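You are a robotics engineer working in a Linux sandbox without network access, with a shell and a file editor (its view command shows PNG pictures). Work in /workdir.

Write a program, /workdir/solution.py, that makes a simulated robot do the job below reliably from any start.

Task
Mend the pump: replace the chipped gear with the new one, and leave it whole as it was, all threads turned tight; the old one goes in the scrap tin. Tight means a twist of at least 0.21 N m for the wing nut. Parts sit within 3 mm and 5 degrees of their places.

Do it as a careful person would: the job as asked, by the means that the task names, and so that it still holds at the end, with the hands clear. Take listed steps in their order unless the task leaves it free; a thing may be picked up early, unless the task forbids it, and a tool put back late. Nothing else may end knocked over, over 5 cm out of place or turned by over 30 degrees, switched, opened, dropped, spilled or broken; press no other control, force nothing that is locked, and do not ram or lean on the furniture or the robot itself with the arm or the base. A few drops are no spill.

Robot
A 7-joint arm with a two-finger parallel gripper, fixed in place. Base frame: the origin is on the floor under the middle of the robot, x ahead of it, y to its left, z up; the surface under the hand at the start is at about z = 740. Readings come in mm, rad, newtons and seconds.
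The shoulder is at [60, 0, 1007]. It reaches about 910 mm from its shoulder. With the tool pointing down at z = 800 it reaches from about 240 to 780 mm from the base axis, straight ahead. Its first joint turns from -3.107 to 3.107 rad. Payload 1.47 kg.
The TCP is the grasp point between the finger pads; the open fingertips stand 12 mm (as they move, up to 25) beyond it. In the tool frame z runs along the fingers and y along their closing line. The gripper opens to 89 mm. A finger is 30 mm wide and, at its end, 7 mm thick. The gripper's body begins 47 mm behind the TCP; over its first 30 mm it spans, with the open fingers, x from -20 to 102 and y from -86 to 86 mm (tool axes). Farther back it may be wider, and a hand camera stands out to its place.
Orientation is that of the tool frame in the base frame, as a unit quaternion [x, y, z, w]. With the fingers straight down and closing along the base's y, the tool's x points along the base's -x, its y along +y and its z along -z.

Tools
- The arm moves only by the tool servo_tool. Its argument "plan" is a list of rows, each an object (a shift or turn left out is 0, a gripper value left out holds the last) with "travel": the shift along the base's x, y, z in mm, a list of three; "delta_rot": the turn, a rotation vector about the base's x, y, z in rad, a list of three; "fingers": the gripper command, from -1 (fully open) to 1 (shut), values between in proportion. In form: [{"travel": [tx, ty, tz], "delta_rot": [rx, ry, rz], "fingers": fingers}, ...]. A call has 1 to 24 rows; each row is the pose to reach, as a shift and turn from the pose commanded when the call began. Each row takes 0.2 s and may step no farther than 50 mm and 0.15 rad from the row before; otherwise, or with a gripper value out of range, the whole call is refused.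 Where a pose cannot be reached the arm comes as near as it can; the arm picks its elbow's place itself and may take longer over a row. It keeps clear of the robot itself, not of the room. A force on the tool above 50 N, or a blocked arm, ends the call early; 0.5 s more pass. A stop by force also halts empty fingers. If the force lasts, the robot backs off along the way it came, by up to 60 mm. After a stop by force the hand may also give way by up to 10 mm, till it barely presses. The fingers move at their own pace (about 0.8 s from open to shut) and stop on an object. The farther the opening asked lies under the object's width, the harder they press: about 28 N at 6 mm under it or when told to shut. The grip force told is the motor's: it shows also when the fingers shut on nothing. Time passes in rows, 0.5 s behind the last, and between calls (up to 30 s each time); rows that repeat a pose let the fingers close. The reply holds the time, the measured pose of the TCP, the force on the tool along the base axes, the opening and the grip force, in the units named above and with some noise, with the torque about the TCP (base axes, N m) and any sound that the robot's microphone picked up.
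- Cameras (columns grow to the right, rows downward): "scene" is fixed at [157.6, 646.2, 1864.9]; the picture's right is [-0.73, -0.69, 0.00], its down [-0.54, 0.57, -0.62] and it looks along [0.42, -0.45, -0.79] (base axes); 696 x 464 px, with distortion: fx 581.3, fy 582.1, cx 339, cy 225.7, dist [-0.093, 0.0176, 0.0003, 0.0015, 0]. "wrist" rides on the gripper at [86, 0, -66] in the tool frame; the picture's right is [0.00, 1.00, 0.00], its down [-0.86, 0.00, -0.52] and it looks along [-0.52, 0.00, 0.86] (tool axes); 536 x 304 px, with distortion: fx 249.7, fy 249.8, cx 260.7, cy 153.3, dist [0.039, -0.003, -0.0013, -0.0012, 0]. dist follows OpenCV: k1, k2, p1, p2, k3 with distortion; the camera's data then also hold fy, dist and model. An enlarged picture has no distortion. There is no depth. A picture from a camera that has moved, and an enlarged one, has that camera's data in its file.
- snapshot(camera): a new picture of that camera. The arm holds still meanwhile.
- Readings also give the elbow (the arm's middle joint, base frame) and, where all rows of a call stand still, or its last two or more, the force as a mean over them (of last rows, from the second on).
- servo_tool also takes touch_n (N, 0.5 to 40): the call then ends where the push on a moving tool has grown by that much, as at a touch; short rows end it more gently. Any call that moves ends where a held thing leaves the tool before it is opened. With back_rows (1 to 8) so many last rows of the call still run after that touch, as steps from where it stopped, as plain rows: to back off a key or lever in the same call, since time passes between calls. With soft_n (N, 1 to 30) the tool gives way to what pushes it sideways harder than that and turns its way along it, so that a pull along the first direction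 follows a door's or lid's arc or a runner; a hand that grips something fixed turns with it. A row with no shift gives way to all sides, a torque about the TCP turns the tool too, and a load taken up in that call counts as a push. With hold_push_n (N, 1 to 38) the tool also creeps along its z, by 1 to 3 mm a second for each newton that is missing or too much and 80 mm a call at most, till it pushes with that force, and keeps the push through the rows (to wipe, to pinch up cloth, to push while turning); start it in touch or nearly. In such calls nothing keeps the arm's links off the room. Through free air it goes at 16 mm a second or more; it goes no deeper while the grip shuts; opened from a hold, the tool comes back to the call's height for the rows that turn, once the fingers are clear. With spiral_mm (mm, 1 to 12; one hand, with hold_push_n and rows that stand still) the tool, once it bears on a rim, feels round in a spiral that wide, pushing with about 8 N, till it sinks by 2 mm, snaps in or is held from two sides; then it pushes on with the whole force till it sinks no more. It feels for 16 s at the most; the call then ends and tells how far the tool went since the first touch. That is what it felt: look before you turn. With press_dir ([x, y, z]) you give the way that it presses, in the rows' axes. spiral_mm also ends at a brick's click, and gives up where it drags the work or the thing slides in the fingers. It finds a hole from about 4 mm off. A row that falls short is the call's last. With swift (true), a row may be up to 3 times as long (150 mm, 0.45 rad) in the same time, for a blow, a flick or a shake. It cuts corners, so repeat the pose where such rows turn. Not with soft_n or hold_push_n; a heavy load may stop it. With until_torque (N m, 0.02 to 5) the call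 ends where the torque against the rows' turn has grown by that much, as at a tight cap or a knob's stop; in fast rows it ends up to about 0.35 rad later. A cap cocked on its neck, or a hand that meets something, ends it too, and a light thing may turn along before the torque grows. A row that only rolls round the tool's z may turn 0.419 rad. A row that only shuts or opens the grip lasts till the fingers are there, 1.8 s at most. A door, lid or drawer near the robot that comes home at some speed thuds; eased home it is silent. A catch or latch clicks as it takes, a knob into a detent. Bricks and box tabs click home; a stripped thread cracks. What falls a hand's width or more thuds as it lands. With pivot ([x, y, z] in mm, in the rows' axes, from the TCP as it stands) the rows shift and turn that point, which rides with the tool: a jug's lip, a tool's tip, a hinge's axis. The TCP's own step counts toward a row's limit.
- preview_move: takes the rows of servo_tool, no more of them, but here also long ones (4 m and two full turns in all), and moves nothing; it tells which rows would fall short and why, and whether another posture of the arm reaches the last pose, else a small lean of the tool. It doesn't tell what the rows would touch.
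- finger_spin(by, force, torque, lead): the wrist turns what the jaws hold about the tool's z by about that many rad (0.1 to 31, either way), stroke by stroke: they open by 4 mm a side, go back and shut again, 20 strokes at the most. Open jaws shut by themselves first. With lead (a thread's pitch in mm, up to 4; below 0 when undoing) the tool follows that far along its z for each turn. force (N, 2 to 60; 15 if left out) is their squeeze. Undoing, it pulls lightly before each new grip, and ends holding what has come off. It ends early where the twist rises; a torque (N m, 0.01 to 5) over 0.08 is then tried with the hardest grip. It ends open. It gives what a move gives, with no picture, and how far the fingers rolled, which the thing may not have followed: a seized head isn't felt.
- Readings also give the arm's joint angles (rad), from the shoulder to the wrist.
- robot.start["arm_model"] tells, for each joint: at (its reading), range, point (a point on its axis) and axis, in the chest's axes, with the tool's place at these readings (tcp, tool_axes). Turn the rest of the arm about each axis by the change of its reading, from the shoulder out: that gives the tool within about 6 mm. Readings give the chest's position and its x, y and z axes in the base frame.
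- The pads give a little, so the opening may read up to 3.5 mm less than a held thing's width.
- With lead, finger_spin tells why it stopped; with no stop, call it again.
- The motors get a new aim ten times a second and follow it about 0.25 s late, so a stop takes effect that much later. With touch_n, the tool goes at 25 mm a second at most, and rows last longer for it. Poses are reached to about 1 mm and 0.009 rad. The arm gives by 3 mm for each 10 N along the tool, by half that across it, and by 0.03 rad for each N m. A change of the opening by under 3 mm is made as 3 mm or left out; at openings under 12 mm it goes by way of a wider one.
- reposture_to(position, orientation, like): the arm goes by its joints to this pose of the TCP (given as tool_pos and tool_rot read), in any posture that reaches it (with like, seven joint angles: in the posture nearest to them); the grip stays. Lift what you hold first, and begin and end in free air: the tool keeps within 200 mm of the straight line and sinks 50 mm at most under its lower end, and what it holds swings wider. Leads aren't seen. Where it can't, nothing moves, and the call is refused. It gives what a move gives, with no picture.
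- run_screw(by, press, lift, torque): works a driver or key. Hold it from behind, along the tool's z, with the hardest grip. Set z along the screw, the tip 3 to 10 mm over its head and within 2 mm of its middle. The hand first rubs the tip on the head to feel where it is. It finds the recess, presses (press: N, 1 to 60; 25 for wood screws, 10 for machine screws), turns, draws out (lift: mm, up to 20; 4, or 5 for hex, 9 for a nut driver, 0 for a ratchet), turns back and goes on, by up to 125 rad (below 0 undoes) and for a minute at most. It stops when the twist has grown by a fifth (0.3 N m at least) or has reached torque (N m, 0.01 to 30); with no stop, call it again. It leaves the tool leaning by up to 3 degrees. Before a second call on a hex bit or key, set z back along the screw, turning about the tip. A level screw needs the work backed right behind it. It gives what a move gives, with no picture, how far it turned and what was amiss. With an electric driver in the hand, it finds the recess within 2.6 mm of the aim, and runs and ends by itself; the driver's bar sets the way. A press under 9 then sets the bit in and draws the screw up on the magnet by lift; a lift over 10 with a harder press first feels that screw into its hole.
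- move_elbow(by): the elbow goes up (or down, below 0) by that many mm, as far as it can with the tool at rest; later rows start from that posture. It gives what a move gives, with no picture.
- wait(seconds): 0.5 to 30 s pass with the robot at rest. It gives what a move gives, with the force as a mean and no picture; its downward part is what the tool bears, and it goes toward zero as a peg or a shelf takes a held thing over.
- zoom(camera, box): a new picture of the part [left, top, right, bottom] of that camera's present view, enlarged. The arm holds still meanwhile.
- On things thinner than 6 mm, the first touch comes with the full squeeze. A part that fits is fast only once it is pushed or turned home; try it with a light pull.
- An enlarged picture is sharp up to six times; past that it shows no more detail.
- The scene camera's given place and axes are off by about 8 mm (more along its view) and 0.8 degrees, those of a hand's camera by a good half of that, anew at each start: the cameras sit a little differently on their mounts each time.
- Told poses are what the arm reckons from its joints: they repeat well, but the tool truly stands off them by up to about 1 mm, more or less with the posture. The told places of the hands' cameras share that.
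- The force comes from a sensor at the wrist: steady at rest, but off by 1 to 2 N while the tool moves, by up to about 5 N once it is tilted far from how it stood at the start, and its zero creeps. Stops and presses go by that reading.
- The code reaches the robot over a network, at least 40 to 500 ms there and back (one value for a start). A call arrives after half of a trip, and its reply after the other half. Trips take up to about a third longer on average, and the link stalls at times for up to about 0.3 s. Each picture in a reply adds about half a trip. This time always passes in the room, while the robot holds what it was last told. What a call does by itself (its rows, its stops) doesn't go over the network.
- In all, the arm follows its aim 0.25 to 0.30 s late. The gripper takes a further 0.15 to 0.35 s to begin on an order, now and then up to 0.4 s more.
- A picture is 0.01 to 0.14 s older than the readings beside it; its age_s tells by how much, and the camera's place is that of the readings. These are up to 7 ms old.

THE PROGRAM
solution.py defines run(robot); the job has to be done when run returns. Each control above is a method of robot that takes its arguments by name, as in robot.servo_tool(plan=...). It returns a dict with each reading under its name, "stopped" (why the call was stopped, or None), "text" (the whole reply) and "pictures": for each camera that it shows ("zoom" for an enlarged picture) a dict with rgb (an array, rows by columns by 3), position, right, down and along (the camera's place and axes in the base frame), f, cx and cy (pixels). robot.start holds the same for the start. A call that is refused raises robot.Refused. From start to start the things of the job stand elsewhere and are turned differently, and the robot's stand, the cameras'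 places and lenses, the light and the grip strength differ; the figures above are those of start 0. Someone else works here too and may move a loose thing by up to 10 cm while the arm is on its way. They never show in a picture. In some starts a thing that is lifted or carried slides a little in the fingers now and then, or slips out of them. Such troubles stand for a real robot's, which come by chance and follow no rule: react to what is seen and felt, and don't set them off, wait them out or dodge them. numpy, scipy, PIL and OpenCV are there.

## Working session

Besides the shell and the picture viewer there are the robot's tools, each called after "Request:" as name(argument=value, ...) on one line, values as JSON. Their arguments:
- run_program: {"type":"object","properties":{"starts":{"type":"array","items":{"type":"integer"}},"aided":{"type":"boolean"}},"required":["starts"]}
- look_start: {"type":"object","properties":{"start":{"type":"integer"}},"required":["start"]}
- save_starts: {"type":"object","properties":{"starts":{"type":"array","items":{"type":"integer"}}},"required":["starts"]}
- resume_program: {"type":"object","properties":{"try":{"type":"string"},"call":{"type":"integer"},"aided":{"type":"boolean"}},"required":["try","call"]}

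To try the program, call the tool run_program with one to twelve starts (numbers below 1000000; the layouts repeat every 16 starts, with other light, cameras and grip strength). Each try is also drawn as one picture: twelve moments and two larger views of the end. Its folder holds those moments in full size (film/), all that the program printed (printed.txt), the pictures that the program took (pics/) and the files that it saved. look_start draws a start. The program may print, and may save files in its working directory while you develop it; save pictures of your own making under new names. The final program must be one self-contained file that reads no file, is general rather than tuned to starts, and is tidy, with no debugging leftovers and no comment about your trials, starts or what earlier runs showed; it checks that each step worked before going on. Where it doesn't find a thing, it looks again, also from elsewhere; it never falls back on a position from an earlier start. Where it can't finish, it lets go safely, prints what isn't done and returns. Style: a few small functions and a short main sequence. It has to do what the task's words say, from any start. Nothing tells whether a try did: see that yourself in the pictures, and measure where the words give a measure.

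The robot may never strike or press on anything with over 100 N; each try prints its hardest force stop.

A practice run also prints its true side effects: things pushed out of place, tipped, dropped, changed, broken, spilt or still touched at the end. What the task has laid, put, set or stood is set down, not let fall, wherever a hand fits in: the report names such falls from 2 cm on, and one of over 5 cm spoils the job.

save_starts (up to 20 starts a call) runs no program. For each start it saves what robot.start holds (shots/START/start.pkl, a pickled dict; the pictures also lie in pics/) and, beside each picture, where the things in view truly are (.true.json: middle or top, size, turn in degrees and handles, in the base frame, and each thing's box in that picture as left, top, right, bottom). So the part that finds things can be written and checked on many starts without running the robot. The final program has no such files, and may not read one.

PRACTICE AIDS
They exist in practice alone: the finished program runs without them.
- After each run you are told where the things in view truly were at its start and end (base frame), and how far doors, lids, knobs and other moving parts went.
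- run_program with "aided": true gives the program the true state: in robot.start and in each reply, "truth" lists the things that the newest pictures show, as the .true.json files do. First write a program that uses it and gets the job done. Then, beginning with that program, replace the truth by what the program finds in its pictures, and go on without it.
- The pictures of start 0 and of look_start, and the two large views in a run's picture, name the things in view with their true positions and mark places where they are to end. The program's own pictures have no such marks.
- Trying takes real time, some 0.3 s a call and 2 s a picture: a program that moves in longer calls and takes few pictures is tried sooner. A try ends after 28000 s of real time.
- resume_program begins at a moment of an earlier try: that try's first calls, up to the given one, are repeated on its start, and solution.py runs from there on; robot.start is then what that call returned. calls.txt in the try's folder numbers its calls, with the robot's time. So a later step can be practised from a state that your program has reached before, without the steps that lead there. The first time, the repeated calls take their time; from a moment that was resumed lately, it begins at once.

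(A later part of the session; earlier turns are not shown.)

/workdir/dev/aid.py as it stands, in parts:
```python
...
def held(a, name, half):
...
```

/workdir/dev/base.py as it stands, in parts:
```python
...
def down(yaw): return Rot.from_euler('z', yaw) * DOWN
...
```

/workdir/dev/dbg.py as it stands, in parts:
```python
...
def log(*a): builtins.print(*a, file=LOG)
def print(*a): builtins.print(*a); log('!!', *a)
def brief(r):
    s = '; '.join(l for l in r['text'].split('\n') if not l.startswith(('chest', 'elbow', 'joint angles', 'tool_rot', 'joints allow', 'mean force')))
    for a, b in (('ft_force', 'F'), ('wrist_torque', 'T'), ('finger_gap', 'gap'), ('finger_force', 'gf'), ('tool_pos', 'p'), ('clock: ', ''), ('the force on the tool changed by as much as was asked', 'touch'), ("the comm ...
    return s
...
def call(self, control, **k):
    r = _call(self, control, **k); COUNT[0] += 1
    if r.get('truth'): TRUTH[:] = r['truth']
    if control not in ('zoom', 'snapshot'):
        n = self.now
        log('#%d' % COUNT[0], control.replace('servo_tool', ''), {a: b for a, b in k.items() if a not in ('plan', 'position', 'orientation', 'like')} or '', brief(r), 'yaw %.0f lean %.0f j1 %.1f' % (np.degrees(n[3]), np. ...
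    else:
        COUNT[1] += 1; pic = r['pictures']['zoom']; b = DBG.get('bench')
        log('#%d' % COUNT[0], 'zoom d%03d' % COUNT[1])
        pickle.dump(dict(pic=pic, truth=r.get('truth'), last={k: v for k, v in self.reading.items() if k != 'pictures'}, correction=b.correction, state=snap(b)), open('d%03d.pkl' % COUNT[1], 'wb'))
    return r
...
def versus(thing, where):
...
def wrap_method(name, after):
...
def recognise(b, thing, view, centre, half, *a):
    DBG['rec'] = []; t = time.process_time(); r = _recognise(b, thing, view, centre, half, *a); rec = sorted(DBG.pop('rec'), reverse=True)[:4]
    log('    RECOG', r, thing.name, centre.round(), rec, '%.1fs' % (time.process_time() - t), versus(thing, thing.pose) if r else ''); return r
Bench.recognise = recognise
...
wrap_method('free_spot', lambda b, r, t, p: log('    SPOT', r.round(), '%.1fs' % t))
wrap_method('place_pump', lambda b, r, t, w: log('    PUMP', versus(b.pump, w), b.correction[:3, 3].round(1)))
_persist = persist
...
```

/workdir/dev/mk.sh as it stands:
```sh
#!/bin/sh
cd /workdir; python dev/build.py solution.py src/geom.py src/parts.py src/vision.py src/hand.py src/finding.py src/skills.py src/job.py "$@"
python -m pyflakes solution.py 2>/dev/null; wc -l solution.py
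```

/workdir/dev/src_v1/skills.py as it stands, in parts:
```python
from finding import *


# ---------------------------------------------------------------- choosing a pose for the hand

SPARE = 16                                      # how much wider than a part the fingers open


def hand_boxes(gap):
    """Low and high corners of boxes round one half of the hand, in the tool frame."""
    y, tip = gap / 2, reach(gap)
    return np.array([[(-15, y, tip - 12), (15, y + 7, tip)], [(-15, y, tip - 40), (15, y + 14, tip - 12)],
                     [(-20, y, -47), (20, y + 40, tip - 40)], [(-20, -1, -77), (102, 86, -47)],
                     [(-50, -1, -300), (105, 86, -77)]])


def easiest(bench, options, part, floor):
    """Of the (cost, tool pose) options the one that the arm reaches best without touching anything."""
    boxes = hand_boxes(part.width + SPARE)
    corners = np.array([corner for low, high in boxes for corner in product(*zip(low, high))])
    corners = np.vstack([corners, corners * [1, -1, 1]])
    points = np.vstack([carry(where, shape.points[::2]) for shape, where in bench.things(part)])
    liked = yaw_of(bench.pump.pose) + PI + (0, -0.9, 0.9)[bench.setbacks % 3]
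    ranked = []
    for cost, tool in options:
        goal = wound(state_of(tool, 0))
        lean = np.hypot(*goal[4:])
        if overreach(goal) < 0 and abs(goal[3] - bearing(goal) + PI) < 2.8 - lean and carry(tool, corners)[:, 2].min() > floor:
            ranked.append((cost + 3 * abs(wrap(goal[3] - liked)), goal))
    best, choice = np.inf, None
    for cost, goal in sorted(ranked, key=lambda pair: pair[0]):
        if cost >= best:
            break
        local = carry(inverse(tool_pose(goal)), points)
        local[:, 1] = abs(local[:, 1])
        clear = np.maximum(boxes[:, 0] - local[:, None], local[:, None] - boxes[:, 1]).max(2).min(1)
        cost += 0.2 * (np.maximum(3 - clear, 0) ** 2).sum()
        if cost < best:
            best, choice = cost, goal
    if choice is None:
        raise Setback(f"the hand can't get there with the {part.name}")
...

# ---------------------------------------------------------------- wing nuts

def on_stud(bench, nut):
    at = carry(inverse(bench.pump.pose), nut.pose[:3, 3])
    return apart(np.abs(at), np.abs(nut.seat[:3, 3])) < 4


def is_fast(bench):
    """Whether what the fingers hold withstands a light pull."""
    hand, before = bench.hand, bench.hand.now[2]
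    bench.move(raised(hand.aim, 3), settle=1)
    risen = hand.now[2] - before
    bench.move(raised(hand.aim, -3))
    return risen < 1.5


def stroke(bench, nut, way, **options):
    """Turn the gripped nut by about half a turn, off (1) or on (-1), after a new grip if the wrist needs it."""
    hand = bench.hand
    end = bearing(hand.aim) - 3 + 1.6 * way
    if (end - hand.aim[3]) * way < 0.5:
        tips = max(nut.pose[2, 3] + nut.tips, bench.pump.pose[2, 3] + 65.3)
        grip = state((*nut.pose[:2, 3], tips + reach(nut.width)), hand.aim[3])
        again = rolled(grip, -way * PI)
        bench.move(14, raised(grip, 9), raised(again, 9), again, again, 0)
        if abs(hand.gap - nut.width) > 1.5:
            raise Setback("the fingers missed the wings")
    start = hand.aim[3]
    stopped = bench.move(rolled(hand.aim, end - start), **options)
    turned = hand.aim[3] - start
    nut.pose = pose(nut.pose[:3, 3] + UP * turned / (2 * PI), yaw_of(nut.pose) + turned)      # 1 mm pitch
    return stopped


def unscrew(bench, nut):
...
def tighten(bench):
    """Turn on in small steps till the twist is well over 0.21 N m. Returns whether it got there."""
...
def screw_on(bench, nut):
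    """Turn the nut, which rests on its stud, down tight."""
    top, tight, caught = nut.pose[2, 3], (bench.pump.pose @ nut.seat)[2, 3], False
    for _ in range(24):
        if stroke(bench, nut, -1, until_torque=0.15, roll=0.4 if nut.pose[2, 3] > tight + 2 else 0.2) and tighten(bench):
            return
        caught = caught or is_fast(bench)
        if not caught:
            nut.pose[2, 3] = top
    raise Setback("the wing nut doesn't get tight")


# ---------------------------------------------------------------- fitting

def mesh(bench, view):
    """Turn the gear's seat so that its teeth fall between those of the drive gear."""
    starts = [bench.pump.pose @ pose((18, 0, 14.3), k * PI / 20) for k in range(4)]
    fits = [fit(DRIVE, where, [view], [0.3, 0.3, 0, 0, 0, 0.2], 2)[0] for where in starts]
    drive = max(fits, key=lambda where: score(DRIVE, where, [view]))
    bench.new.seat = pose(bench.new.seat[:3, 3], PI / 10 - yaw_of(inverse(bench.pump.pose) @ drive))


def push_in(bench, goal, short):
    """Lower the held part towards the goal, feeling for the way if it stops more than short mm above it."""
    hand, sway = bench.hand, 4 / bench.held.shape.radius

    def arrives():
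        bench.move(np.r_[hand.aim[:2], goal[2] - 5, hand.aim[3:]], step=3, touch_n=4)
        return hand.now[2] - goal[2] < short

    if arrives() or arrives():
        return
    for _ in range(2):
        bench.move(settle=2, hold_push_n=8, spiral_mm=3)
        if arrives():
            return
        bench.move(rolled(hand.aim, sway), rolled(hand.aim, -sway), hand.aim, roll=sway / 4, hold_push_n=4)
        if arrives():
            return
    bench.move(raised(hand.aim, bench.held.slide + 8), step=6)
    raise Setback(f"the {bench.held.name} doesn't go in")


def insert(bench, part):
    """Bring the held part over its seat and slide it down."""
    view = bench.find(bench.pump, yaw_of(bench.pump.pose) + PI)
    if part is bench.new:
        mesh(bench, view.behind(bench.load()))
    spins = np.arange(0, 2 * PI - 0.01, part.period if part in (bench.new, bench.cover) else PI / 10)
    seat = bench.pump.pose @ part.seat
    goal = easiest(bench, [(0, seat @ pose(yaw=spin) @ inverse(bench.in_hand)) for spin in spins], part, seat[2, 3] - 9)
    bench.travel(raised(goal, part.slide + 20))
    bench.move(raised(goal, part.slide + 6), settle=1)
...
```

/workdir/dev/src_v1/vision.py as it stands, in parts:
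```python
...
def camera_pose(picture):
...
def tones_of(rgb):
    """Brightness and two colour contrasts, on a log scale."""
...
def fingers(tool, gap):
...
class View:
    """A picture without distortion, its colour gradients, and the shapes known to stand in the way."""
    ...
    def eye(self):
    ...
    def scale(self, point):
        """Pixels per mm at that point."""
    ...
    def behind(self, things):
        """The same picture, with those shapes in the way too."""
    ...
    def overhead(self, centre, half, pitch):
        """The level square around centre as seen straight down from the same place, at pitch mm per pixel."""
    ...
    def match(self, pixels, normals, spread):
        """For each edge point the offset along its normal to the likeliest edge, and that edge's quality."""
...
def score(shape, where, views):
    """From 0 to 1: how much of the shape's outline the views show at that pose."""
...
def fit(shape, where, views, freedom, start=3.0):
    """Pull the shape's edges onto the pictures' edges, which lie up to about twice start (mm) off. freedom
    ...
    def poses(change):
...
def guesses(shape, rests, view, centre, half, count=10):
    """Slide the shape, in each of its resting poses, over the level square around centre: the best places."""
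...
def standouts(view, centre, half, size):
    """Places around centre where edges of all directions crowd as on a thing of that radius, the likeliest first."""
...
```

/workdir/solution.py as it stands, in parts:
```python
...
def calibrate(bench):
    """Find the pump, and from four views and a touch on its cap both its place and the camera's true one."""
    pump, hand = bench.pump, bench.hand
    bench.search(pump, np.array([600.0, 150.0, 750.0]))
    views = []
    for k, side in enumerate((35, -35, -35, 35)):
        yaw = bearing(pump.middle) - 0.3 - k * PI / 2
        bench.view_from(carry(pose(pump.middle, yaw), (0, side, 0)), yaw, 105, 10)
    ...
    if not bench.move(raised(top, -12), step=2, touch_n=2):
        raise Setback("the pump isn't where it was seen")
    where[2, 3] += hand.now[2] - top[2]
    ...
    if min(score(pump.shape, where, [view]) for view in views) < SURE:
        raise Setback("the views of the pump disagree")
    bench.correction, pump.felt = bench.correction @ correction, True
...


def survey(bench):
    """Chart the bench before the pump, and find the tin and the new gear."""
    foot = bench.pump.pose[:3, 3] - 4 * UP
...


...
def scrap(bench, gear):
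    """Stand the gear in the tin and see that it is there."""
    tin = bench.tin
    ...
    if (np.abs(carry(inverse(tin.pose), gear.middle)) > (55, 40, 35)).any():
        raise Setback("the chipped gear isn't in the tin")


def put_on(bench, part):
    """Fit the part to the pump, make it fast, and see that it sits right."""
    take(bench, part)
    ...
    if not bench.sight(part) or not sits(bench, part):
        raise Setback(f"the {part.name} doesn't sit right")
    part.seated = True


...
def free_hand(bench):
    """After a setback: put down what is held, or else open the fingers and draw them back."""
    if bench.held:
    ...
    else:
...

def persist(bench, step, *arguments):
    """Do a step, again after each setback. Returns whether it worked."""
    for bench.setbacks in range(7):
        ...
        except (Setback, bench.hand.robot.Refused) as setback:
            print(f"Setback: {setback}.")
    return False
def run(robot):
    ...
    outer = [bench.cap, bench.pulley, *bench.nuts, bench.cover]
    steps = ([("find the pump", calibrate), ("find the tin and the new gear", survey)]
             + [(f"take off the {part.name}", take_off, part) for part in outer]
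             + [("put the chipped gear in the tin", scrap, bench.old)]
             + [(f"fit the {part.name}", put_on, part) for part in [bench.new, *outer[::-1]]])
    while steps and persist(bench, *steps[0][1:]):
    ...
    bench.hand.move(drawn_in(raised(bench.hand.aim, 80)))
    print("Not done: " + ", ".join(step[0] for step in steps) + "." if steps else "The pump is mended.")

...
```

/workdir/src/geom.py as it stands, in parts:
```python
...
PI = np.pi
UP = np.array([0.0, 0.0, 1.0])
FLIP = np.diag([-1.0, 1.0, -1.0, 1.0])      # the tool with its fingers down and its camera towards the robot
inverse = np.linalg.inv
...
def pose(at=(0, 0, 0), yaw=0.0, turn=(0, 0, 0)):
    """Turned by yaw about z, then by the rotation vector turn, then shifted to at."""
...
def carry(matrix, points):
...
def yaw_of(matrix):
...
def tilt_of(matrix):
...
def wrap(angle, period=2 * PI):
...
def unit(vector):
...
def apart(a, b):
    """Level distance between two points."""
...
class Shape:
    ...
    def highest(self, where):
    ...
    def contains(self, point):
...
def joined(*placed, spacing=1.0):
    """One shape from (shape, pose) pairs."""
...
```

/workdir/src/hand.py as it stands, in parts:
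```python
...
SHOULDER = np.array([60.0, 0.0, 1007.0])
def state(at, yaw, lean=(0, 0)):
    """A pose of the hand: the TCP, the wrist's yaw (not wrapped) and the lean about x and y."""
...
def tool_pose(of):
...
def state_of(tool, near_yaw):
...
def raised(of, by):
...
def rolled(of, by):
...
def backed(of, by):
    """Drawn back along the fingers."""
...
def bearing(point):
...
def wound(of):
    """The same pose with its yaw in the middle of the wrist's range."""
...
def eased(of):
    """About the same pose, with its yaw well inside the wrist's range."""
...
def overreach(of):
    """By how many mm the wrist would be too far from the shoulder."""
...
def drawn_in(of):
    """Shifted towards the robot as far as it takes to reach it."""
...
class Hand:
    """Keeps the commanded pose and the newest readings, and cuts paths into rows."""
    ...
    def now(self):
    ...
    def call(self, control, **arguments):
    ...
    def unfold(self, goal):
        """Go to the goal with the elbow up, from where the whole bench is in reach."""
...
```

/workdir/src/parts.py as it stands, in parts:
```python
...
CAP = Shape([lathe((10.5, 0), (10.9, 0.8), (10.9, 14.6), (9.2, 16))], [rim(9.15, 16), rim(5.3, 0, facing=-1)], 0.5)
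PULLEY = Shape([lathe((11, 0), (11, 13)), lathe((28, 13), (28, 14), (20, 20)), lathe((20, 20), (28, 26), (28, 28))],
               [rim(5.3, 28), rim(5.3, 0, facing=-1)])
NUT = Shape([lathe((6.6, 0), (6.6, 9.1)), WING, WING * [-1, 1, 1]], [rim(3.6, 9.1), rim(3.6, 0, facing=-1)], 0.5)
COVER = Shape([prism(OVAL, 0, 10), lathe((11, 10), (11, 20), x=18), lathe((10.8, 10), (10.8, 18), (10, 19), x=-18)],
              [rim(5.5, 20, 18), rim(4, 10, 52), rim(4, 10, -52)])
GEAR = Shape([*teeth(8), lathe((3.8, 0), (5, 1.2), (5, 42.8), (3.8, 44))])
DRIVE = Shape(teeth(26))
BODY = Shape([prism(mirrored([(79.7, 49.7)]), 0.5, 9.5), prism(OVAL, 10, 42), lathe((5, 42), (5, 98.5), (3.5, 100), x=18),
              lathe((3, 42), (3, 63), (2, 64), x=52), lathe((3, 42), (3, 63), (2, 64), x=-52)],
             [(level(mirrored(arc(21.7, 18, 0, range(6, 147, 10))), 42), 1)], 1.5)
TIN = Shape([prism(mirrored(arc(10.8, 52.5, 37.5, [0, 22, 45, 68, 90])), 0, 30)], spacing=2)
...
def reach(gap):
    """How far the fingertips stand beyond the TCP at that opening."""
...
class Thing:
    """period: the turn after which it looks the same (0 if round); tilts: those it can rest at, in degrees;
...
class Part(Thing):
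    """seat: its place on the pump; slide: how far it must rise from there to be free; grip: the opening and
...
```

```bash
cd /workdir; cat > src/finding.py <<'E'
from vision import *
from hand import *


# ---------------------------------------------------------------- knowing where things are

FAIR, SURE, CLEAR = 0.26, 0.36, 0.46            # scores: enough where a thing is expected, anywhere, to look no further
AHEAD = np.array([600.0, 150.0, 750.0])         # where the search of the bench begins


class Setback(Exception):
    """A step didn't work out and has to be tried again."""


class Bench:
    """The hand, the things and where they were last seen, and what the hand holds."""

    def __init__(self, robot):
        self.hand = Hand(robot)
        self.lens = robot.start["pictures"]["wrist"]
        self.mount, self.correction = inverse(self.hand.tool) @ camera_pose(self.lens), np.eye(4)
        self.cap = Part("shaft cap", CAP, 0, (0, 90, 180), (18, 0, 91), 9, (21.6, 2.5), (21.6, 8))
        self.pulley = Part("pulley", PULLEY, 0, (0, 36, 90, 180), (18, 0, 62), 38, (56, 12), (56, 20))
        self.nuts = [Part("wing nut", NUT, PI, (0, 90), (x, 0, 52), 12, (3.2, 11.5), (28.5, 13)) for x in (52, -52)]
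        self.cover = Part("cover", COVER, 2 * PI, (0, 180), (0, 0, 42), 58, (58, 2.5), (58, 5))
        self.old, self.new = (Part(name, GEAR, PI / 5, (0, 27.5, 90, 135), (-18, 0, 14), 28, (10, 30.5), (40.5, 18))
                              for name in ("chipped gear", "new gear"))
        self.new.seated = False
        self.parts = [self.cap, self.pulley, *self.nuts, self.cover, self.old, self.new]
        self.pump = Thing("pump", self.assembly(), 2 * PI, side=-PI / 2, height=105)
        self.tin = Thing("scrap tin", TIN, PI, height=190)
        self.held, self.in_hand, self.charts, self.setbacks = None, None, [], 0

    def assembly(self):
        """The pump with those parts on it that show from outside."""
        fitted = [(part.shape, part.seat) for part in (self.cap, self.pulley, self.cover) if part.seated]
        return joined((BODY, pose()), *fitted, spacing=1.5)

    def place_parts(self):
        for part in self.parts:
            if part.seated:
                part.pose, part.felt = self.pump.pose @ part.seat, True

    def things(self, but=None):
        """Shapes and poses of all else that is known to be on the bench."""
        others = [thing for thing in (self.pump, self.tin, *self.parts) if thing not in (but, self.held)
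                  and thing.pose is not None and not (but is self.pump and thing in self.parts and thing.seated)]
        return [(BODY if thing is self.pump else thing.shape, thing.pose) for thing in others]

    def load(self):
        return [(self.held.shape, self.hand.tool @ self.in_hand)] if self.held else []

    # ---- moving among them

    def move(self, *path, **options):
        """As Hand.move, but a stop that wasn't asked for, or a lost load, is a setback."""
        trouble, part = self.hand.move(*path, **options), self.held
        if part and ("left the tool" in (trouble or "") or self.hand.gap < 0.5 * part.width):
            self.held, part.pose, part.felt = None, pose(np.r_[self.hand.now[:2], self.pump.pose[2, 3]]), False
            raise Setback(f"the {part.name} slipped out of the fingers")
        if trouble and (trouble == "out of reach" or not {"touch_n", "until_torque", "hold_push_n"} & set(options)):
            raise Setback(f"the arm stopped: {trouble}")
        return trouble

    def travel(self, goal, *opening):
        """Go to the goal over the top of everything. The hand only turns about the vertical while it is upright."""
        here, goal = self.hand.aim, wound(goal)
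        ends = [here, state(here, here[3]), state(goal, goal[3]), goal]
        top = max([shape.highest(where) for shape, where in self.things()], default=900)
        hang = max([30] + [end[2] - self.held.shape.lowest(tool_pose(end) @ self.in_hand) for end in ends if self.held])
        path = [here]
        for end in ends:
            end = drawn_in(raised(end, max(top + hang + 10 - end[2], 0)))
            path += [end] if np.abs((end - path[-1]) * [1, 1, 1, 30, 30, 30]).max() > 2 else []
        self.move(*path[1:], goal, *opening)

    def view_from(self, point, yaw, height, ahead=0.0):
        """Hold the hand that high above the point and that far short of it, with empty fingers wide open."""
        opening = [89] if not self.held and self.hand.gap < 85 else []
        self.travel(drawn_in(eased(state(carry(pose(point, yaw), (-ahead, 0, height)), yaw))), *opening)

    def side(self, thing):
        """The hand's yaw for looking at the thing and gripping it. It is another one after each setback."""
        return yaw_of(self.pump.pose) + thing.side + (0, -0.9, 0.9, PI)[self.setbacks % 4]

    # ---- looking at them

    def look(self, point=None, half=None):
        """An enlarged wrist picture that shows half mm around the point, or all that the camera sees."""
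        size = np.array(self.lens["rgb"].shape[1::-1])
        box = np.r_[0, 0, size]
        if point is not None:
            local = carry(inverse(self.hand.tool @ self.mount @ self.correction), point)
            pixel = local[:2] / max(local[2], 1) * self.lens["f"] + [self.lens["cx"], self.lens["cy"]]
            margin = np.clip(half * self.lens["f"] / max(local[2], 1), 25, size[1] / 2)
            pixel = np.clip(pixel, margin, size - margin)
            box = np.r_[pixel - margin, pixel + margin]
        picture = self.hand.call("zoom", camera="wrist", box=[int(edge) for edge in box])["pictures"]["zoom"]
        return View(tones_of(picture["rgb"]), camera_pose(picture) @ self.correction, picture["f"],
                    (picture["cx"], picture["cy"]), fingers(self.hand.tool, self.hand.gap) + self.load())

    def refine(self, thing, where, views, felt=False):
        """How surely all the views show the thing at about that pose, and the pose that suits the last one."""
        shape, spin, start = thing.shape, 0.2 if thing.period else 0, thing.shape.radius / 12 + 1
        views = [view.behind([pair for pair in self.things(thing) if pair[0] is not TIN]) for view in views]
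        if thing in self.parts and not felt:
            where = fit(shape, where, views, [5, 5, 5, 0.1, 0.1, 0.2], start)[0]
        if tilt_of(where) < 0.08:
            where = pose(shape.middle(where), yaw_of(where)) @ pose(-shape.centre)
            where = fit(shape, where, views, [5, 5, 0 if felt else 3, 0, 0, spin], start)[0]
        fits = [fit(shape, where, [view], [2, 2, 0, 0, 0, spin], 1)[0] for view in views] if views[1:] else [where]
        return min(score(shape, at, [view]) for at, view in zip(fits, views)), fits[-1]

    def recognise(self, thing, view, centre, half):
        """The score and pose of what looks most like the thing, resting within half mm of centre."""
        found = [self.refine(thing, where, [view]) for where in guesses(thing.shape, thing.rests, view, centre, half)]
        found = [(sure - 0.02 * tilt_of(where), where) for sure, where in found if not self.taken(thing, where)]
        return max(found, key=lambda pair: pair[0], default=(0, None))

    def taken(self, thing, where):
        """Whether something else is known to be there."""
        middle = thing.shape.middle(where)
        return thing in self.parts and not self.at_seat(thing, where) and any(
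            shape is not TIN and shape.contains(carry(inverse(at), middle))
            or shape is thing.shape and apart(shape.middle(at), middle) < 0.6 * shape.radius
            for shape, at in self.things(thing))

    def at_seat(self, part, where, within=4.0):
        """Whether the part at that pose stands upright in line with its seat."""
        return apart(where[:3, 3], (self.pump.pose @ part.seat)[:3, 3]) < within and tilt_of(where) < 0.15

    def sight(self, thing):
        """Look for the thing where it should be, then close by. Returns the view if it was seen."""
        shape = thing.shape
        view = self.look(thing.middle, shape.radius + 20)
        sure, where = self.refine(thing, thing.pose, [view], thing.felt)
        if sure < CLEAR:
            surer, other = self.recognise(thing, view, np.r_[thing.middle[:2], shape.lowest(thing.pose)], 40)
            if surer > max(SURE, sure + 0.08):
                sure, where, thing.felt = surer, other, False
        if sure < (FAIR if thing.felt else SURE):
            return None
        thing.pose = where
        return view

    def perches(self, thing):
        """Places on the pump and in the tin where a part may have come to lie."""
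        if thing not in self.parts:
            return []
        top = 52 if self.cover.seated else 42
        on_pump = [thing.seat[:3, 3], (40, 0, 10), (-40, 0, 10), (30, 0, top), (-30, 0, top), (18, 0, 90)]
        return [*carry(self.pump.pose, on_pump), *carry(self.tin.pose, [(-25, 0, 4), (25, 0, 4)])]

    def search(self, thing, near):
        """Look the bench over from several sides, and closer at all that stands out. Yields likely poses."""
        radius, tried = thing.shape.radius, []
        half = max(0.6 * radius + 15, 40)
        for shift, turn in [(0, -0.3), (0, -1.5), (0, 1.5), (-220, -0.3), (220, -0.3)]:
            centre, found = near + [0, shift, 0], []
            self.view_from(centre, bearing(centre) + turn, 260, 70)
            places = standouts(self.look().behind(self.things(thing)), centre + UP * 15, 330, min(radius, 60))
            for place in [*places[:8] - UP * 15, *self.perches(thing)]:
                sure, where = self.recognise(thing, self.look(place + UP * 15, 0.8 * radius + half), place, half)
                if sure > FAIR and all(apart(thing.shape.middle(where), other) > 10 for other in tried):
                    found.append((sure, where))
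                    if sure > CLEAR:
                        break
            for sure, where in sorted(found, key=lambda pair: -pair[0])[:2]:
                tried += [thing.shape.middle(where)] * int(sure > CLEAR)
                yield where

    def see(self, thing):
        """Look at the thing from right above, following it if it has shifted. Returns the view if it was seen."""
        for _ in range(3):
            before = thing.middle
            self.view_from(before, self.side(thing), thing.height)
            view = self.sight(thing)
            if view is None or apart(before, thing.middle) < 15:
                return view

    def find(self, thing, near=None):
        """Make sure where the thing is, searching around its last place or near if need be. Returns a view of it."""
        last = thing.pose
        view = None if last is None else self.see(thing)
        if view:
            return view
        if not self.held:
            for where in self.search(thing, near if last is None else np.r_[thing.middle[:2], self.pump.pose[2, 3] - 4]):
                thing.pose, thing.felt = where, False
                if view := self.see(thing):
                    return view
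                thing.pose = last
        raise Setback(f"the {thing.name} isn't to be seen")

    def inspect(self):
        """Measure how the held part sits in the fingers."""
        shape, tool = self.held.shape, self.hand.tool
        view = self.look(shape.middle(tool @ self.in_hand), shape.radius + 6)
        view.camera, view.blockers = inverse(tool) @ view.camera, fingers(np.eye(4), self.hand.gap)
        fits = [fit(shape, pose((0, 0, slip)) @ self.in_hand, [view], [1, 0.4, 2.5, 0.005, 0.06, 0.1], 2)[0]
                for slip in (0, -3, 3)]
        best = max(fits, key=lambda where: score(shape, where, [view]))
        if score(shape, best, [view]) > FAIR:
            self.in_hand = best
        if tilt_of(FLIP @ self.in_hand) < 0.07:
            middle = shape.middle(self.in_hand)
            self.in_hand = pose(middle) @ FLIP @ pose(yaw=yaw_of(FLIP @ self.in_hand)) @ pose(-shape.centre)

    def free_spot(self, part):
        """A bare, even place for the part, near the pump and well clear of everything."""
        spread = np.min([unevenness(chart, part.shape.radius + 15)[::5, ::5].ravel() for chart in self.charts], axis=0)
        spots = self.charts[0].plane[::5, ::5].reshape(-1, 3)
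        taken = np.vstack([carry(where, shape.points[::20]) for shape, where in self.things()])
        room = KDTree(taken[:, :2]).query(spots[:, :2])[0] - part.shape.radius
        out, away = (np.linalg.norm((spots - point)[:, :2], axis=1) for point in (SHOULDER, self.pump.middle))
        cost = 400 * spread + away + 6 * np.maximum(70 - room, 0) + 10 * np.maximum(abs(out - 480) - 160, 0)
        return spots[np.argsort(cost)[8 * self.setbacks]]
E
cat >> src/vision.py <<'E'


def unevenness(flat, radius):
    """For each place of an overhead view: how far the tones vary within that radius and stray from the usual."""
    disc = cv2.getStructuringElement(cv2.MORPH_ELLIPSE, (int(2 * radius * flat.scale(flat.plane[0, 0])),) * 2)
    spread = sum(cv2.dilate(cv2.medianBlur(np.nan_to_num(sign * flat.tones, nan=9), 5), disc) for sign in (1, -1))
    return spread.max(2) + np.nan_to_num(abs(flat.tones[..., 1] - np.nanmedian(flat.tones[..., 1])))
E
python - <<'E'
s=open('/workdir/src/skills.py').read()
nuts=s[s.index('# ---------------------------------------------------------------- wing nuts'):s.index('# ---------------------------------------------------------------- fitting')]
head='''from finding import *


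# ---------------------------------------------------------------- choosing a pose for the hand

SPARE = 16                                      # how much wider than a part the fingers open


def hand_boxes(gap):
    """Low and high corners of boxes round one half of the hand, in the tool frame."""
    y, tip = gap / 2, reach(gap)
    return np.array([[(-15, y, tip - 12), (15, y + 7, tip)], [(-15, y, tip - 40), (15, y + 14, tip - 12)],
                     [(-20, y, -47), (20, y + 40, tip - 40)], [(-20, -1, -77), (102, 86, -47)],
                     [(-50, -1, -300), (105, 86, -77)]])


def hand_corners(part):
    """All corners of the hand, open round the part and shut on it."""
    boxes = np.vstack([hand_boxes(part.width), hand_boxes(part.width + SPARE)])
    corners = np.array([corner for low, high in boxes for corner in product(*zip(low, high))])
    return np.vstack([corners, corners * [1, -1, 1]])


def easiest(bench, options, part, floor):
    """Of the (cost, tool pose) options the one that the arm reaches best without touching anything."""
    boxes, corners = hand_boxes(part.width + SPARE), hand_corners(part)
    points = np.vstack([carry(where, shape.points[::2]) for shape, where in bench.things(part)])
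    ranked = []
    for cost, tool in options:
        goal = wound(state_of(tool, 0))
        lean, twist = np.hypot(*goal[4:]), goal[3] - bearing(goal) + PI
        if overreach(goal) < 0 and lean < 1.25 and abs(twist) < 2.85 - lean and carry(tool, corners)[:, 2].min() > floor:
            cost += 3 * abs(wrap(goal[3] - bench.side(part))) + 100 * max(lean - 0.6, 0) * abs(np.cos(twist))
            ranked.append((cost, goal))
    best, choice = np.inf, None
    for cost, goal in sorted(ranked, key=lambda pair: pair[0]):
        if cost >= best:
            break
        local = carry(inverse(tool_pose(goal)), points)
        local[:, 1] = abs(local[:, 1])
        clear = np.maximum(boxes[:, 0] - local[:, None], local[:, None] - boxes[:, 1]).max(2).min(1)
        cost += 0.2 * (np.maximum(3 - clear, 0) ** 2).sum()
        if cost < best:
            best, choice = cost, goal
    if choice is None:
        raise Setback(f"the hand can't get there with the {part.name}")
    return choice


def grips_from_top(bench, part):
    tips = wing_grip(bench, part) - part.pose[2, 3] if on_stud(bench, part) else part.grip[1]
    for spin, pitch in product((0, PI) if part.period > 1 else np.arange(20) * PI / 10, (0, -0.25, 0.25, -0.5, 0.5)):
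        yield 60 * abs(pitch), (part.pose @ pose(UP * (tips + 15 * abs(np.sin(pitch))), spin)
                                @ pose(turn=(0, pitch, 0)) @ pose(UP * reach(part.width)) @ FLIP)


def grips_from_side(part):
    """Across the axis of a tumbled part, leaning towards its top, so that the hand can then stand it up."""
    axis, waist = part.pose[:3, 2], carry(part.pose, UP * part.waist[1])
    line = axis if axis[2] > -0.95 else part.pose[:3, 0]
    for spin, pitch, depth in product((0, PI), (-0.45, -0.25, 0, 0.25), range(3, 9)):
        tool = (pose(waist, np.arctan2(line[1], line[0]) + spin) @ pose(turn=(0, pitch, 0)) @ FLIP
                @ pose((6, 0, depth - reach(part.width))))
        yield 30 * (np.arctan2(axis @ tool[:3, 0], -axis @ tool[:3, 2]) % (2 * PI)) - 1.5 * depth, tool


def plan_grip(bench, part):
    """The hand's state for gripping the part where it is."""
    options = grips_from_side(part) if part.tumbled else grips_from_top(bench, part)
    return easiest(bench, options, part, part.shape.lowest(part.pose))


def plan_rest(bench, spots, righting):
    """The hand's state for setting the held part on one of the spots; with righting, as upright as it goes."""
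    part, hold, options = bench.held, inverse(bench.in_hand), []
    square, corners = pose(yaw=np.arctan2(hold[0, 1], hold[1, 1])), carry(hold, hand_corners(part))
    for tilt, yaw in product(np.arange(-31, 32) / 10, np.arange(12) * PI / 6 + yaw_of(bench.pump.pose)):
        turned = pose(yaw=yaw) @ pose(turn=(0, tilt, 0)) @ square
        lean, lowest = tilt_of(turned @ hold @ FLIP), part.shape.lowest(turned)
        drop = max(lowest + 0.5 - carry(turned, corners)[:, 2].min(), 0)
        if lean < 1.25 and drop < 12:
            turned[:3, 3] = np.r_[-part.shape.middle(turned)[:2], drop - lowest]
            cost = 80 * abs(tilt) * righting + 20 * lean + 3 * drop
            options += [(cost + 0.1 * apart(spot, spots[0]), pose(spot) @ turned @ hold) for spot in spots]
    return easiest(bench, options, part, spots[0][2])


# ---------------------------------------------------------------- taking and putting down

def grasp(bench, part):
    """Look at the part from above and again from close by, and shut the fingers on it."""
    far = bench.find(part)
    goal = plan_grip(bench, part)
    hold, width = inverse(part.pose) @ tool_pose(goal), part.width
    clear = max(part.shape.highest(part.pose) - backed(goal, -reach(width))[2] + 10, 24)
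    bench.travel(drawn_in(backed(goal, clear + 45)), width + SPARE)
    bench.move(backed(goal, clear + 10))
    sure, where = bench.refine(part, part.pose, [far, bench.look(part.middle, part.shape.radius + 8)], part.felt)
    if sure < FAIR:
        raise Setback(f"the {part.name} has moved")
    part.pose = where
    goal = plan_grip(bench, part) if part.tumbled else state_of(where @ hold, goal[3])
    bench.move(backed(goal, clear))
    if bench.move(goal, step=5, settle=1, touch_n=5) and np.linalg.norm((bench.hand.now - goal)[:3]) > 3:
        raise Setback(f"something is in the way at the {part.name}")
    bench.move(0)
    if abs(bench.hand.gap - width) > 2.5:
        raise Setback(f"the fingers missed the {part.name}")


def take(bench, part):
    """Grip the part, free it and lift it."""
    grasp(bench, part)
    if on_stud(bench, part):
        unscrew(bench, part)
    start, rise = bench.hand.aim, 8 + part.slide * bench.at_seat(part, part.pose)
    bench.in_hand = inverse(bench.hand.tool) @ part.pose
    bench.in_hand[1, 3] = 0
    bench.held, part.seated = part, False
    if bench.move(raised(start, rise), step=5, touch_n=30 if part is bench.cap else 12):
        bench.move(start, step=3, touch_n=20)
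        let_go(bench)
        raise Setback(f"the {part.name} is stuck")
    bench.move(drawn_in(raised(bench.hand.aim, 25)))
    bench.inspect()


def held_straight(bench):
    return tilt_of(FLIP @ bench.in_hand) < 0.12


def let_go(bench):
    part, bench.held = bench.held, None
    part.pose = bench.hand.tool @ bench.in_hand
    part.felt = held_straight(bench) and tilt_of(part.pose) < 0.08
    bench.move(bench.hand.gap + SPARE, bench.hand.aim, backed(bench.hand.aim, 36), step=18)


def set_down(bench, spots, righting):
    """Lower the held part on one of the spots till it touches, and let go."""
    goal = plan_rest(bench, spots, righting)
    bench.travel(drawn_in(raised(goal, 45)))
    bench.move(raised(goal, 18))
    if not bench.move(raised(goal, -22), step=3, touch_n=3):
        raise Setback("there is nothing to set it on")
    let_go(bench)


def park(bench):
    set_down(bench, [bench.free_spot(bench.held)], righting=True)


'''
nuts=nuts.replace(nuts[nuts.index('def on_stud'):nuts.index('def is_fast')],'''def on_stud(bench, part):
    return part in bench.nuts and any(bench.at_seat(nut, part.pose) for nut in bench.nuts)


def wing_grip(bench, nut):
    """The fingertips' height on the wings of a nut on its stud: they have to shut above the stud's end."""
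    return max(nut.pose[2, 3] + nut.grip[1], bench.pump.pose[2, 3] + 65.3)


''').replace('''        tips = max(nut.pose[2, 3] + nut.tips, bench.pump.pose[2, 3] + 65.3)
        grip = state((*nut.pose[:2, 3], tips + reach(nut.width)), hand.aim[3])
''','''        grip = state((*nut.pose[:2, 3], wing_grip(bench, nut) + reach(nut.width)), hand.aim[3])
''')
tail='''# ---------------------------------------------------------------- fitting

def mesh(bench, view):
    """Turn the gears' seat so that their teeth fall between those of the drive gear."""
    starts = [bench.pump.pose @ pose((18, 0, 14.3), k * PI / 20) for k in range(4)]
    fits = [fit(DRIVE, where, [view], [0.3, 0.3, 0, 0, 0, 0.2], 2)[0] for where in starts]
    drive = max(fits, key=lambda where: score(DRIVE, where, [view]))
    bench.old.seat = bench.new.seat = pose(bench.new.seat[:3, 3], PI / 10 - yaw_of(inverse(bench.pump.pose) @ drive))


def locate_pump(bench):
    """Look at the pump, and so at the seats of all its parts."""
    pump, height = bench.pump, bench.pump.pose[2, 3]
    pump.shape = bench.assembly()
    view = bench.find(pump)
    if not pump.felt and abs(pump.pose[2, 3] - height) < 6:
        pump.pose[2, 3], pump.felt = height, True
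        view = bench.find(pump)
    if not bench.cover.seated:
        mesh(bench, view)
    bench.place_parts()


def push_in(bench, goal, short):
    """Lower the held part towards the goal, feeling for the way if it stops more than short mm above it."""
    hand, part = bench.hand, bench.held
    sway = 4 / part.shape.radius

    def arrives():
        if not bench.move(np.r_[hand.aim[:2], goal[2] - 8, hand.aim[3:]], step=4, touch_n=4):
            raise Setback(f"the {part.name} missed its seat")
        return hand.now[2] - goal[2] < short

    if arrives() or arrives():
        return
    for _ in range(2):
        bench.move(settle=2, hold_push_n=8, spiral_mm=3)
        if arrives():
            return
        bench.move(rolled(hand.aim, sway), rolled(hand.aim, -sway), hand.aim, roll=sway / 4, hold_push_n=4)
        if arrives():
            return
    bench.move(raised(hand.aim, part.slide + 8), step=6)
    raise Setback(f"the {part.name} doesn't go in")


def insert(bench, part):
    """Bring the held part over its seat and slide it down."""
    seat, above = bench.pump.pose @ part.seat, 115 - part.seat[2, 3]
    spins = np.arange(0, 2 * PI - 0.01, part.period if part in (bench.new, bench.cover) else PI / 10)
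    goal = easiest(bench, [(0, seat @ pose(yaw=spin) @ inverse(bench.in_hand)) for spin in spins], part, seat[2, 3] - 9)
    target = tool_pose(goal) @ bench.in_hand
    bench.travel(raised(goal, above))
    bench.inspect()
    goal = state_of(target @ inverse(bench.in_hand), goal[3])
    bench.move(raised(goal, above - 5))
    push_in(bench, goal, 8 if part in (bench.cap, *bench.nuts) else 3.5)


def snap_on(bench):
    for force in (10, 15, 20):
        bench.move(raised(bench.hand.aim, -14), step=2, touch_n=force)
    if not is_fast(bench):
        raise Setback("the cap doesn't hold")
    bench.move(raised(bench.hand.aim, -8), step=2, touch_n=12)
'''
open('/workdir/src/skills.py','w').write(head+nuts+tail)
E
cat > src/job.py <<'E'
from skills import *


# ---------------------------------------------------------------- the job

HOME = (430, 130, 1050)                         # free air, where the arm sorts out its posture


def calibrate(bench):
    """Find the pump, and from four views and a touch on its cap both its place and the camera's true one."""
    pump, hand, views = bench.pump, bench.hand, []
    bench.find(pump, AHEAD)
    for k, side in enumerate((35, -35, -35, 35)):
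        yaw = bearing(pump.middle) - 0.3 - k * PI / 2
        bench.view_from(carry(pose(pump.middle, yaw), (0, side, 0)), yaw, pump.height, 10)
        views.append(bench.look(pump.middle, 75))
    loose = [6, 6, 6, 0.02, 0.02, 0.02]
    where, correction = fit(pump.shape, pump.pose, views, [5, 5, 3, 0, 0, 0.05] + loose, 6)
    top = state(carry(where, (18, 0, 107 + reach(0))), hand.aim[3])
    bench.travel(raised(top, 14), 0)
    if not bench.move(raised(top, -12), step=2, touch_n=2):
        raise Setback("the pump isn't where it was seen")
    where[2, 3] += hand.now[2] - top[2]
    bench.move(raised(top, 30))
    where, correction = fit(pump.shape, where, views, [5, 5, 0, 0, 0, 0.05] + loose, 6)
    for view in views:
        view.camera = view.camera @ correction
    if min(score(pump.shape, where, [view]) for view in views) < FAIR:
        raise Setback("the views of the pump disagree")
    bench.correction, pump.pose, pump.felt = bench.correction @ correction, where, True
    bench.place_parts()


def survey(bench):
    """Chart the bench before the pump, and find the tin and the new gear."""
    foot = bench.pump.pose[:3, 3] - 4 * UP
    before, bench.charts = foot - np.r_[150 * unit((foot - SHOULDER)[:2]), 0], []
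    for side in (130, -130):
        bench.view_from(before + [0, side, 0], bearing(before) - 0.3, 290, 40)
        bench.charts.append(bench.look().overhead(before, 340, 2.0))
    for thing in (bench.tin, bench.new):
        bench.find(thing, carry(bench.pump.pose, (-170, 0, -4)))


def take_off(bench, part):
    locate_pump(bench)
    take(bench, part)
    park(bench)


def scrap(bench, gear):
    """Stand the gear in the tin and see that it is there."""
    tin = bench.tin

    def is_in_tin():
        bench.find(gear)
        return (np.abs(carry(inverse(tin.pose), gear.middle)) < (55, 40, 35)).all()

    bench.find(tin)
    locate_pump(bench)
    if bench.setbacks > 3 and is_in_tin():
        return
    take(bench, gear)
    bench.find(tin)
    set_down(bench, [carry(tin.pose, (x, y, 4)) for x in (0, -30, 30) for y in (0, -16, 16)], righting=False)
    if not is_in_tin():
        raise Setback("the chipped gear isn't in the tin")


def take_straight(bench, part):
    """Take the part, and stand it up and take it anew till it is held from its top."""
    for _ in range(4):
        take(bench, part)
        if held_straight(bench):
            return
        park(bench)
    raise Setback(f"the {part.name} doesn't stand up")


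def put_on(bench, part):
    """Fit the part to the pump, make it fast, and see that it sits right."""
    locate_pump(bench)
    take_straight(bench, part)
    insert(bench, part)
    if part is bench.cap:
        snap_on(bench)
    if part in bench.nuts:
        screw_on(bench, part)
    let_go(bench)
    part.seated = True
    locate_pump(bench)
    part.seated = bool(bench.see(part)) and bench.at_seat(part, part.pose, within=2.5)
    if not part.seated:
        raise Setback(f"the {part.name} doesn't sit right")


def free_hand(bench):
    """After a setback: put down what is held, or else open the fingers and draw them back."""
    if bench.held:
        park(bench)
    else:
        bench.move(min(bench.hand.gap + SPARE, 89), bench.hand.aim, drawn_in(backed(bench.hand.aim, 40)))


def persist(bench, step, *arguments):
    """Do a step, again after each setback. Returns whether it worked."""
    hand = bench.hand
    for bench.setbacks in range(8):
        try:
            if bench.setbacks:
                free_hand(bench)
            if abs(hand.reading["joint angles"][2]) > 0.6:
                bench.travel(eased(state(HOME, hand.aim[3])))
                hand.unfold(hand.aim)
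            step(bench, *arguments)
            return True
        except (Setback, hand.robot.Refused) as setback:
            print(f"Setback: {setback}.")
    return False


def run(robot):
    bench = Bench(robot)
    outer = [bench.cap, bench.pulley, *bench.nuts, bench.cover]
    steps = ([("find the pump", calibrate), ("find the tin and the new gear", survey)]
             + [(f"take off the {part.name}", take_off, part) for part in outer]
             + [("put the chipped gear in the tin", scrap, bench.old)]
             + [(f"fit the {part.name}", put_on, part) for part in [bench.new, *outer[::-1]]])
    while steps and persist(bench, *steps[0][1:]):
        steps.pop(0)
    persist(bench, free_hand)
    bench.hand.move(drawn_in(raised(bench.hand.aim, 80)))
    print("Not done: " + ", ".join(step[0] for step in steps) + "." if steps else "The pump is mended.")
E
python - <<'E'
def sub(f,a,b):
    s=open(f).read(); assert s.count(a)==1,(f,a,s.count(a)); open(f,'w').write(s.replace(a,b))
k='/workdir/src/skills.py'
sub(k,'''    """Turn the nut, which rests on its stud, down tight."""
    top, tight, caught = nut.pose[2, 3], (bench.pump.pose @ nut.seat)[2, 3], False
''','''    """Turn the held nut, which rests on its stud, down tight."""
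    bench.held, nut.pose = None, bench.hand.tool @ bench.in_hand
    top, tight, caught = nut.pose[2, 3], (bench.pump.pose @ nut.seat)[2, 3], False
''')
sub(k,'''and tighten(bench):
            return
''','''and tighten(bench):
            nut.seat = pose(nut.seat[:3, 3], bench.hand.now[3] - yaw_of(bench.pump.pose))
            bench.held, bench.in_hand = nut, inverse(bench.hand.tool) @ bench.pump.pose @ nut.seat
            return
''')
E
python - <<'E'
import pickle,glob
for s in range(0,32,3):
    d=pickle.load(open(f'/workdir/shots/{s}/start.pkl','rb')); print(s,d['joint angles'],d['tool_pos'])
E
```

```text
0 [1.421, -0.815, -1.025, 2.171, -0.674, 1.494, -2.506] [444.0, 13.2, 1015.7]
3 [-0.621, -0.044, 0.009, 1.651, 0.002, 1.534, 2.527] [437.3, -264.9, 1120.3]
6 [-0.681, -0.234, 0.147, 2.117, 0.035, 1.255, 2.592] [415.8, -203.3, 1024.6]
9 [-0.644, -0.003, -0.012, 1.695, 0.0, 1.45, 2.487] [438.1, -290.8, 1089.3]
12 [0.777, -0.04, 0.012, 1.7, -0.002, 1.484, -2.353] [387.5, 329.3, 1102.4]
15 [1.307, -0.264, -0.012, 2.155, -0.003, 1.25, -1.847] [169.4, 384.8, 1022.0]
18 [1.211, -0.871, -0.775, 2.084, -0.574, 1.731, -2.597] [390.9, -26.4, 1096.6]
21 [-0.581, -0.506, 0.271, 2.112, 0.129, 1.522, 2.791] [385.7, -69.5, 1100.6]
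24 [1.126, -0.164, 0.03, 1.806, 0.007, 1.501, -1.988] [230.0, 391.3, 1110.6]
27 [1.206, -0.094, 0.044, 1.984, 0.005, 1.25, -1.894] [201.5, 427.8, 1022.5]
30 [0.401, 0.03, 0.147, 1.569, -0.005, 1.541, -2.595] [472.2, 249.7, 1119.4]
```

```bash
cd /workdir; cat > dev/ed.py <<'E'
def sub(f,a,b):
    f='/workdir/'+f; s=open(f).read(); assert s.count(a)==1,(f,a,s.count(a)); open(f,'w').write(s.replace(a,b))
E
export PYTHONDONTWRITEBYTECODE=1; cd dev; python - <<'E'
from ed import sub
sub('src/job.py','''    bench = Bench(robot)
''','''    bench = Bench(robot)
    bench.hand.unfold(state(HOME, 0))
''')
sub('src/skills.py',"if not pump.felt and abs(pump.pose[2, 3] - height) < 6:","if not pump.felt:")
d='dev/dbg.py'
sub(d,"'yaw %.0f lean %.0f j1 %.1f' % (np.degrees(n[3]), np.degrees(np.hypot(*n[4:])), self.reading['joint angles'][0])","'yaw %.0f lean %.0f' % (np.degrees(n[3]), np.degrees(np.hypot(*n[4:]))), 'j', ' '.join('%.1f' % q for q in self.reading['joint angles'])")
sub(d,"log('    RECOG', r, thing.name, centre.round(), rec, '%.1fs' % (time.process_time() - t), versus(thing, thing.pose) if r else ''); return r",
"log('    RECOG %.2f' % r[0], thing.name, centre.round(), rec, '%.1fs' % (time.process_time() - t), versus(thing, r[1]) if r[0] > FAIR else ''); return r")
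sub(d,"wrap_method('place_pump', lambda b, r, t, w: log('    PUMP', versus(b.pump, w), b.correction[:3, 3].round(1)))","wrap_method('place_parts', lambda b, r, t: log('    PUMP', versus(b.pump, b.pump.pose), b.correction[:3, 3].round(1), 'gear %.1f' % np.degrees(yaw_of(b.new.seat))))")
E
cd ..; dev/mk.sh dev/dbg.py; cat > dev/sum.sh <<'E'
#!/bin/sh
for d in /workdir/runs/$1_start*; do echo "## $(basename $d): $(grep -c '^#' $d/log.txt) calls, $(grep '^#' $d/log.txt | grep -o ' [0-9.]*; p:' | tail -1) $(grep -h 'Traceback' $d/log.txt)"; awk '/^=====/{s=$0} /^!!/{print NR, substr(s,7), $0} /heard/{match($0,/heard: [a-z, ]*/); h=h" ["substr(s,7)": "substr($0,RSTART+7,RLENGTH-11)"]"} END{print h}' $d/log.txt; done
E
chmod +x dev/sum.sh
```

```text
1252 solution.py
```

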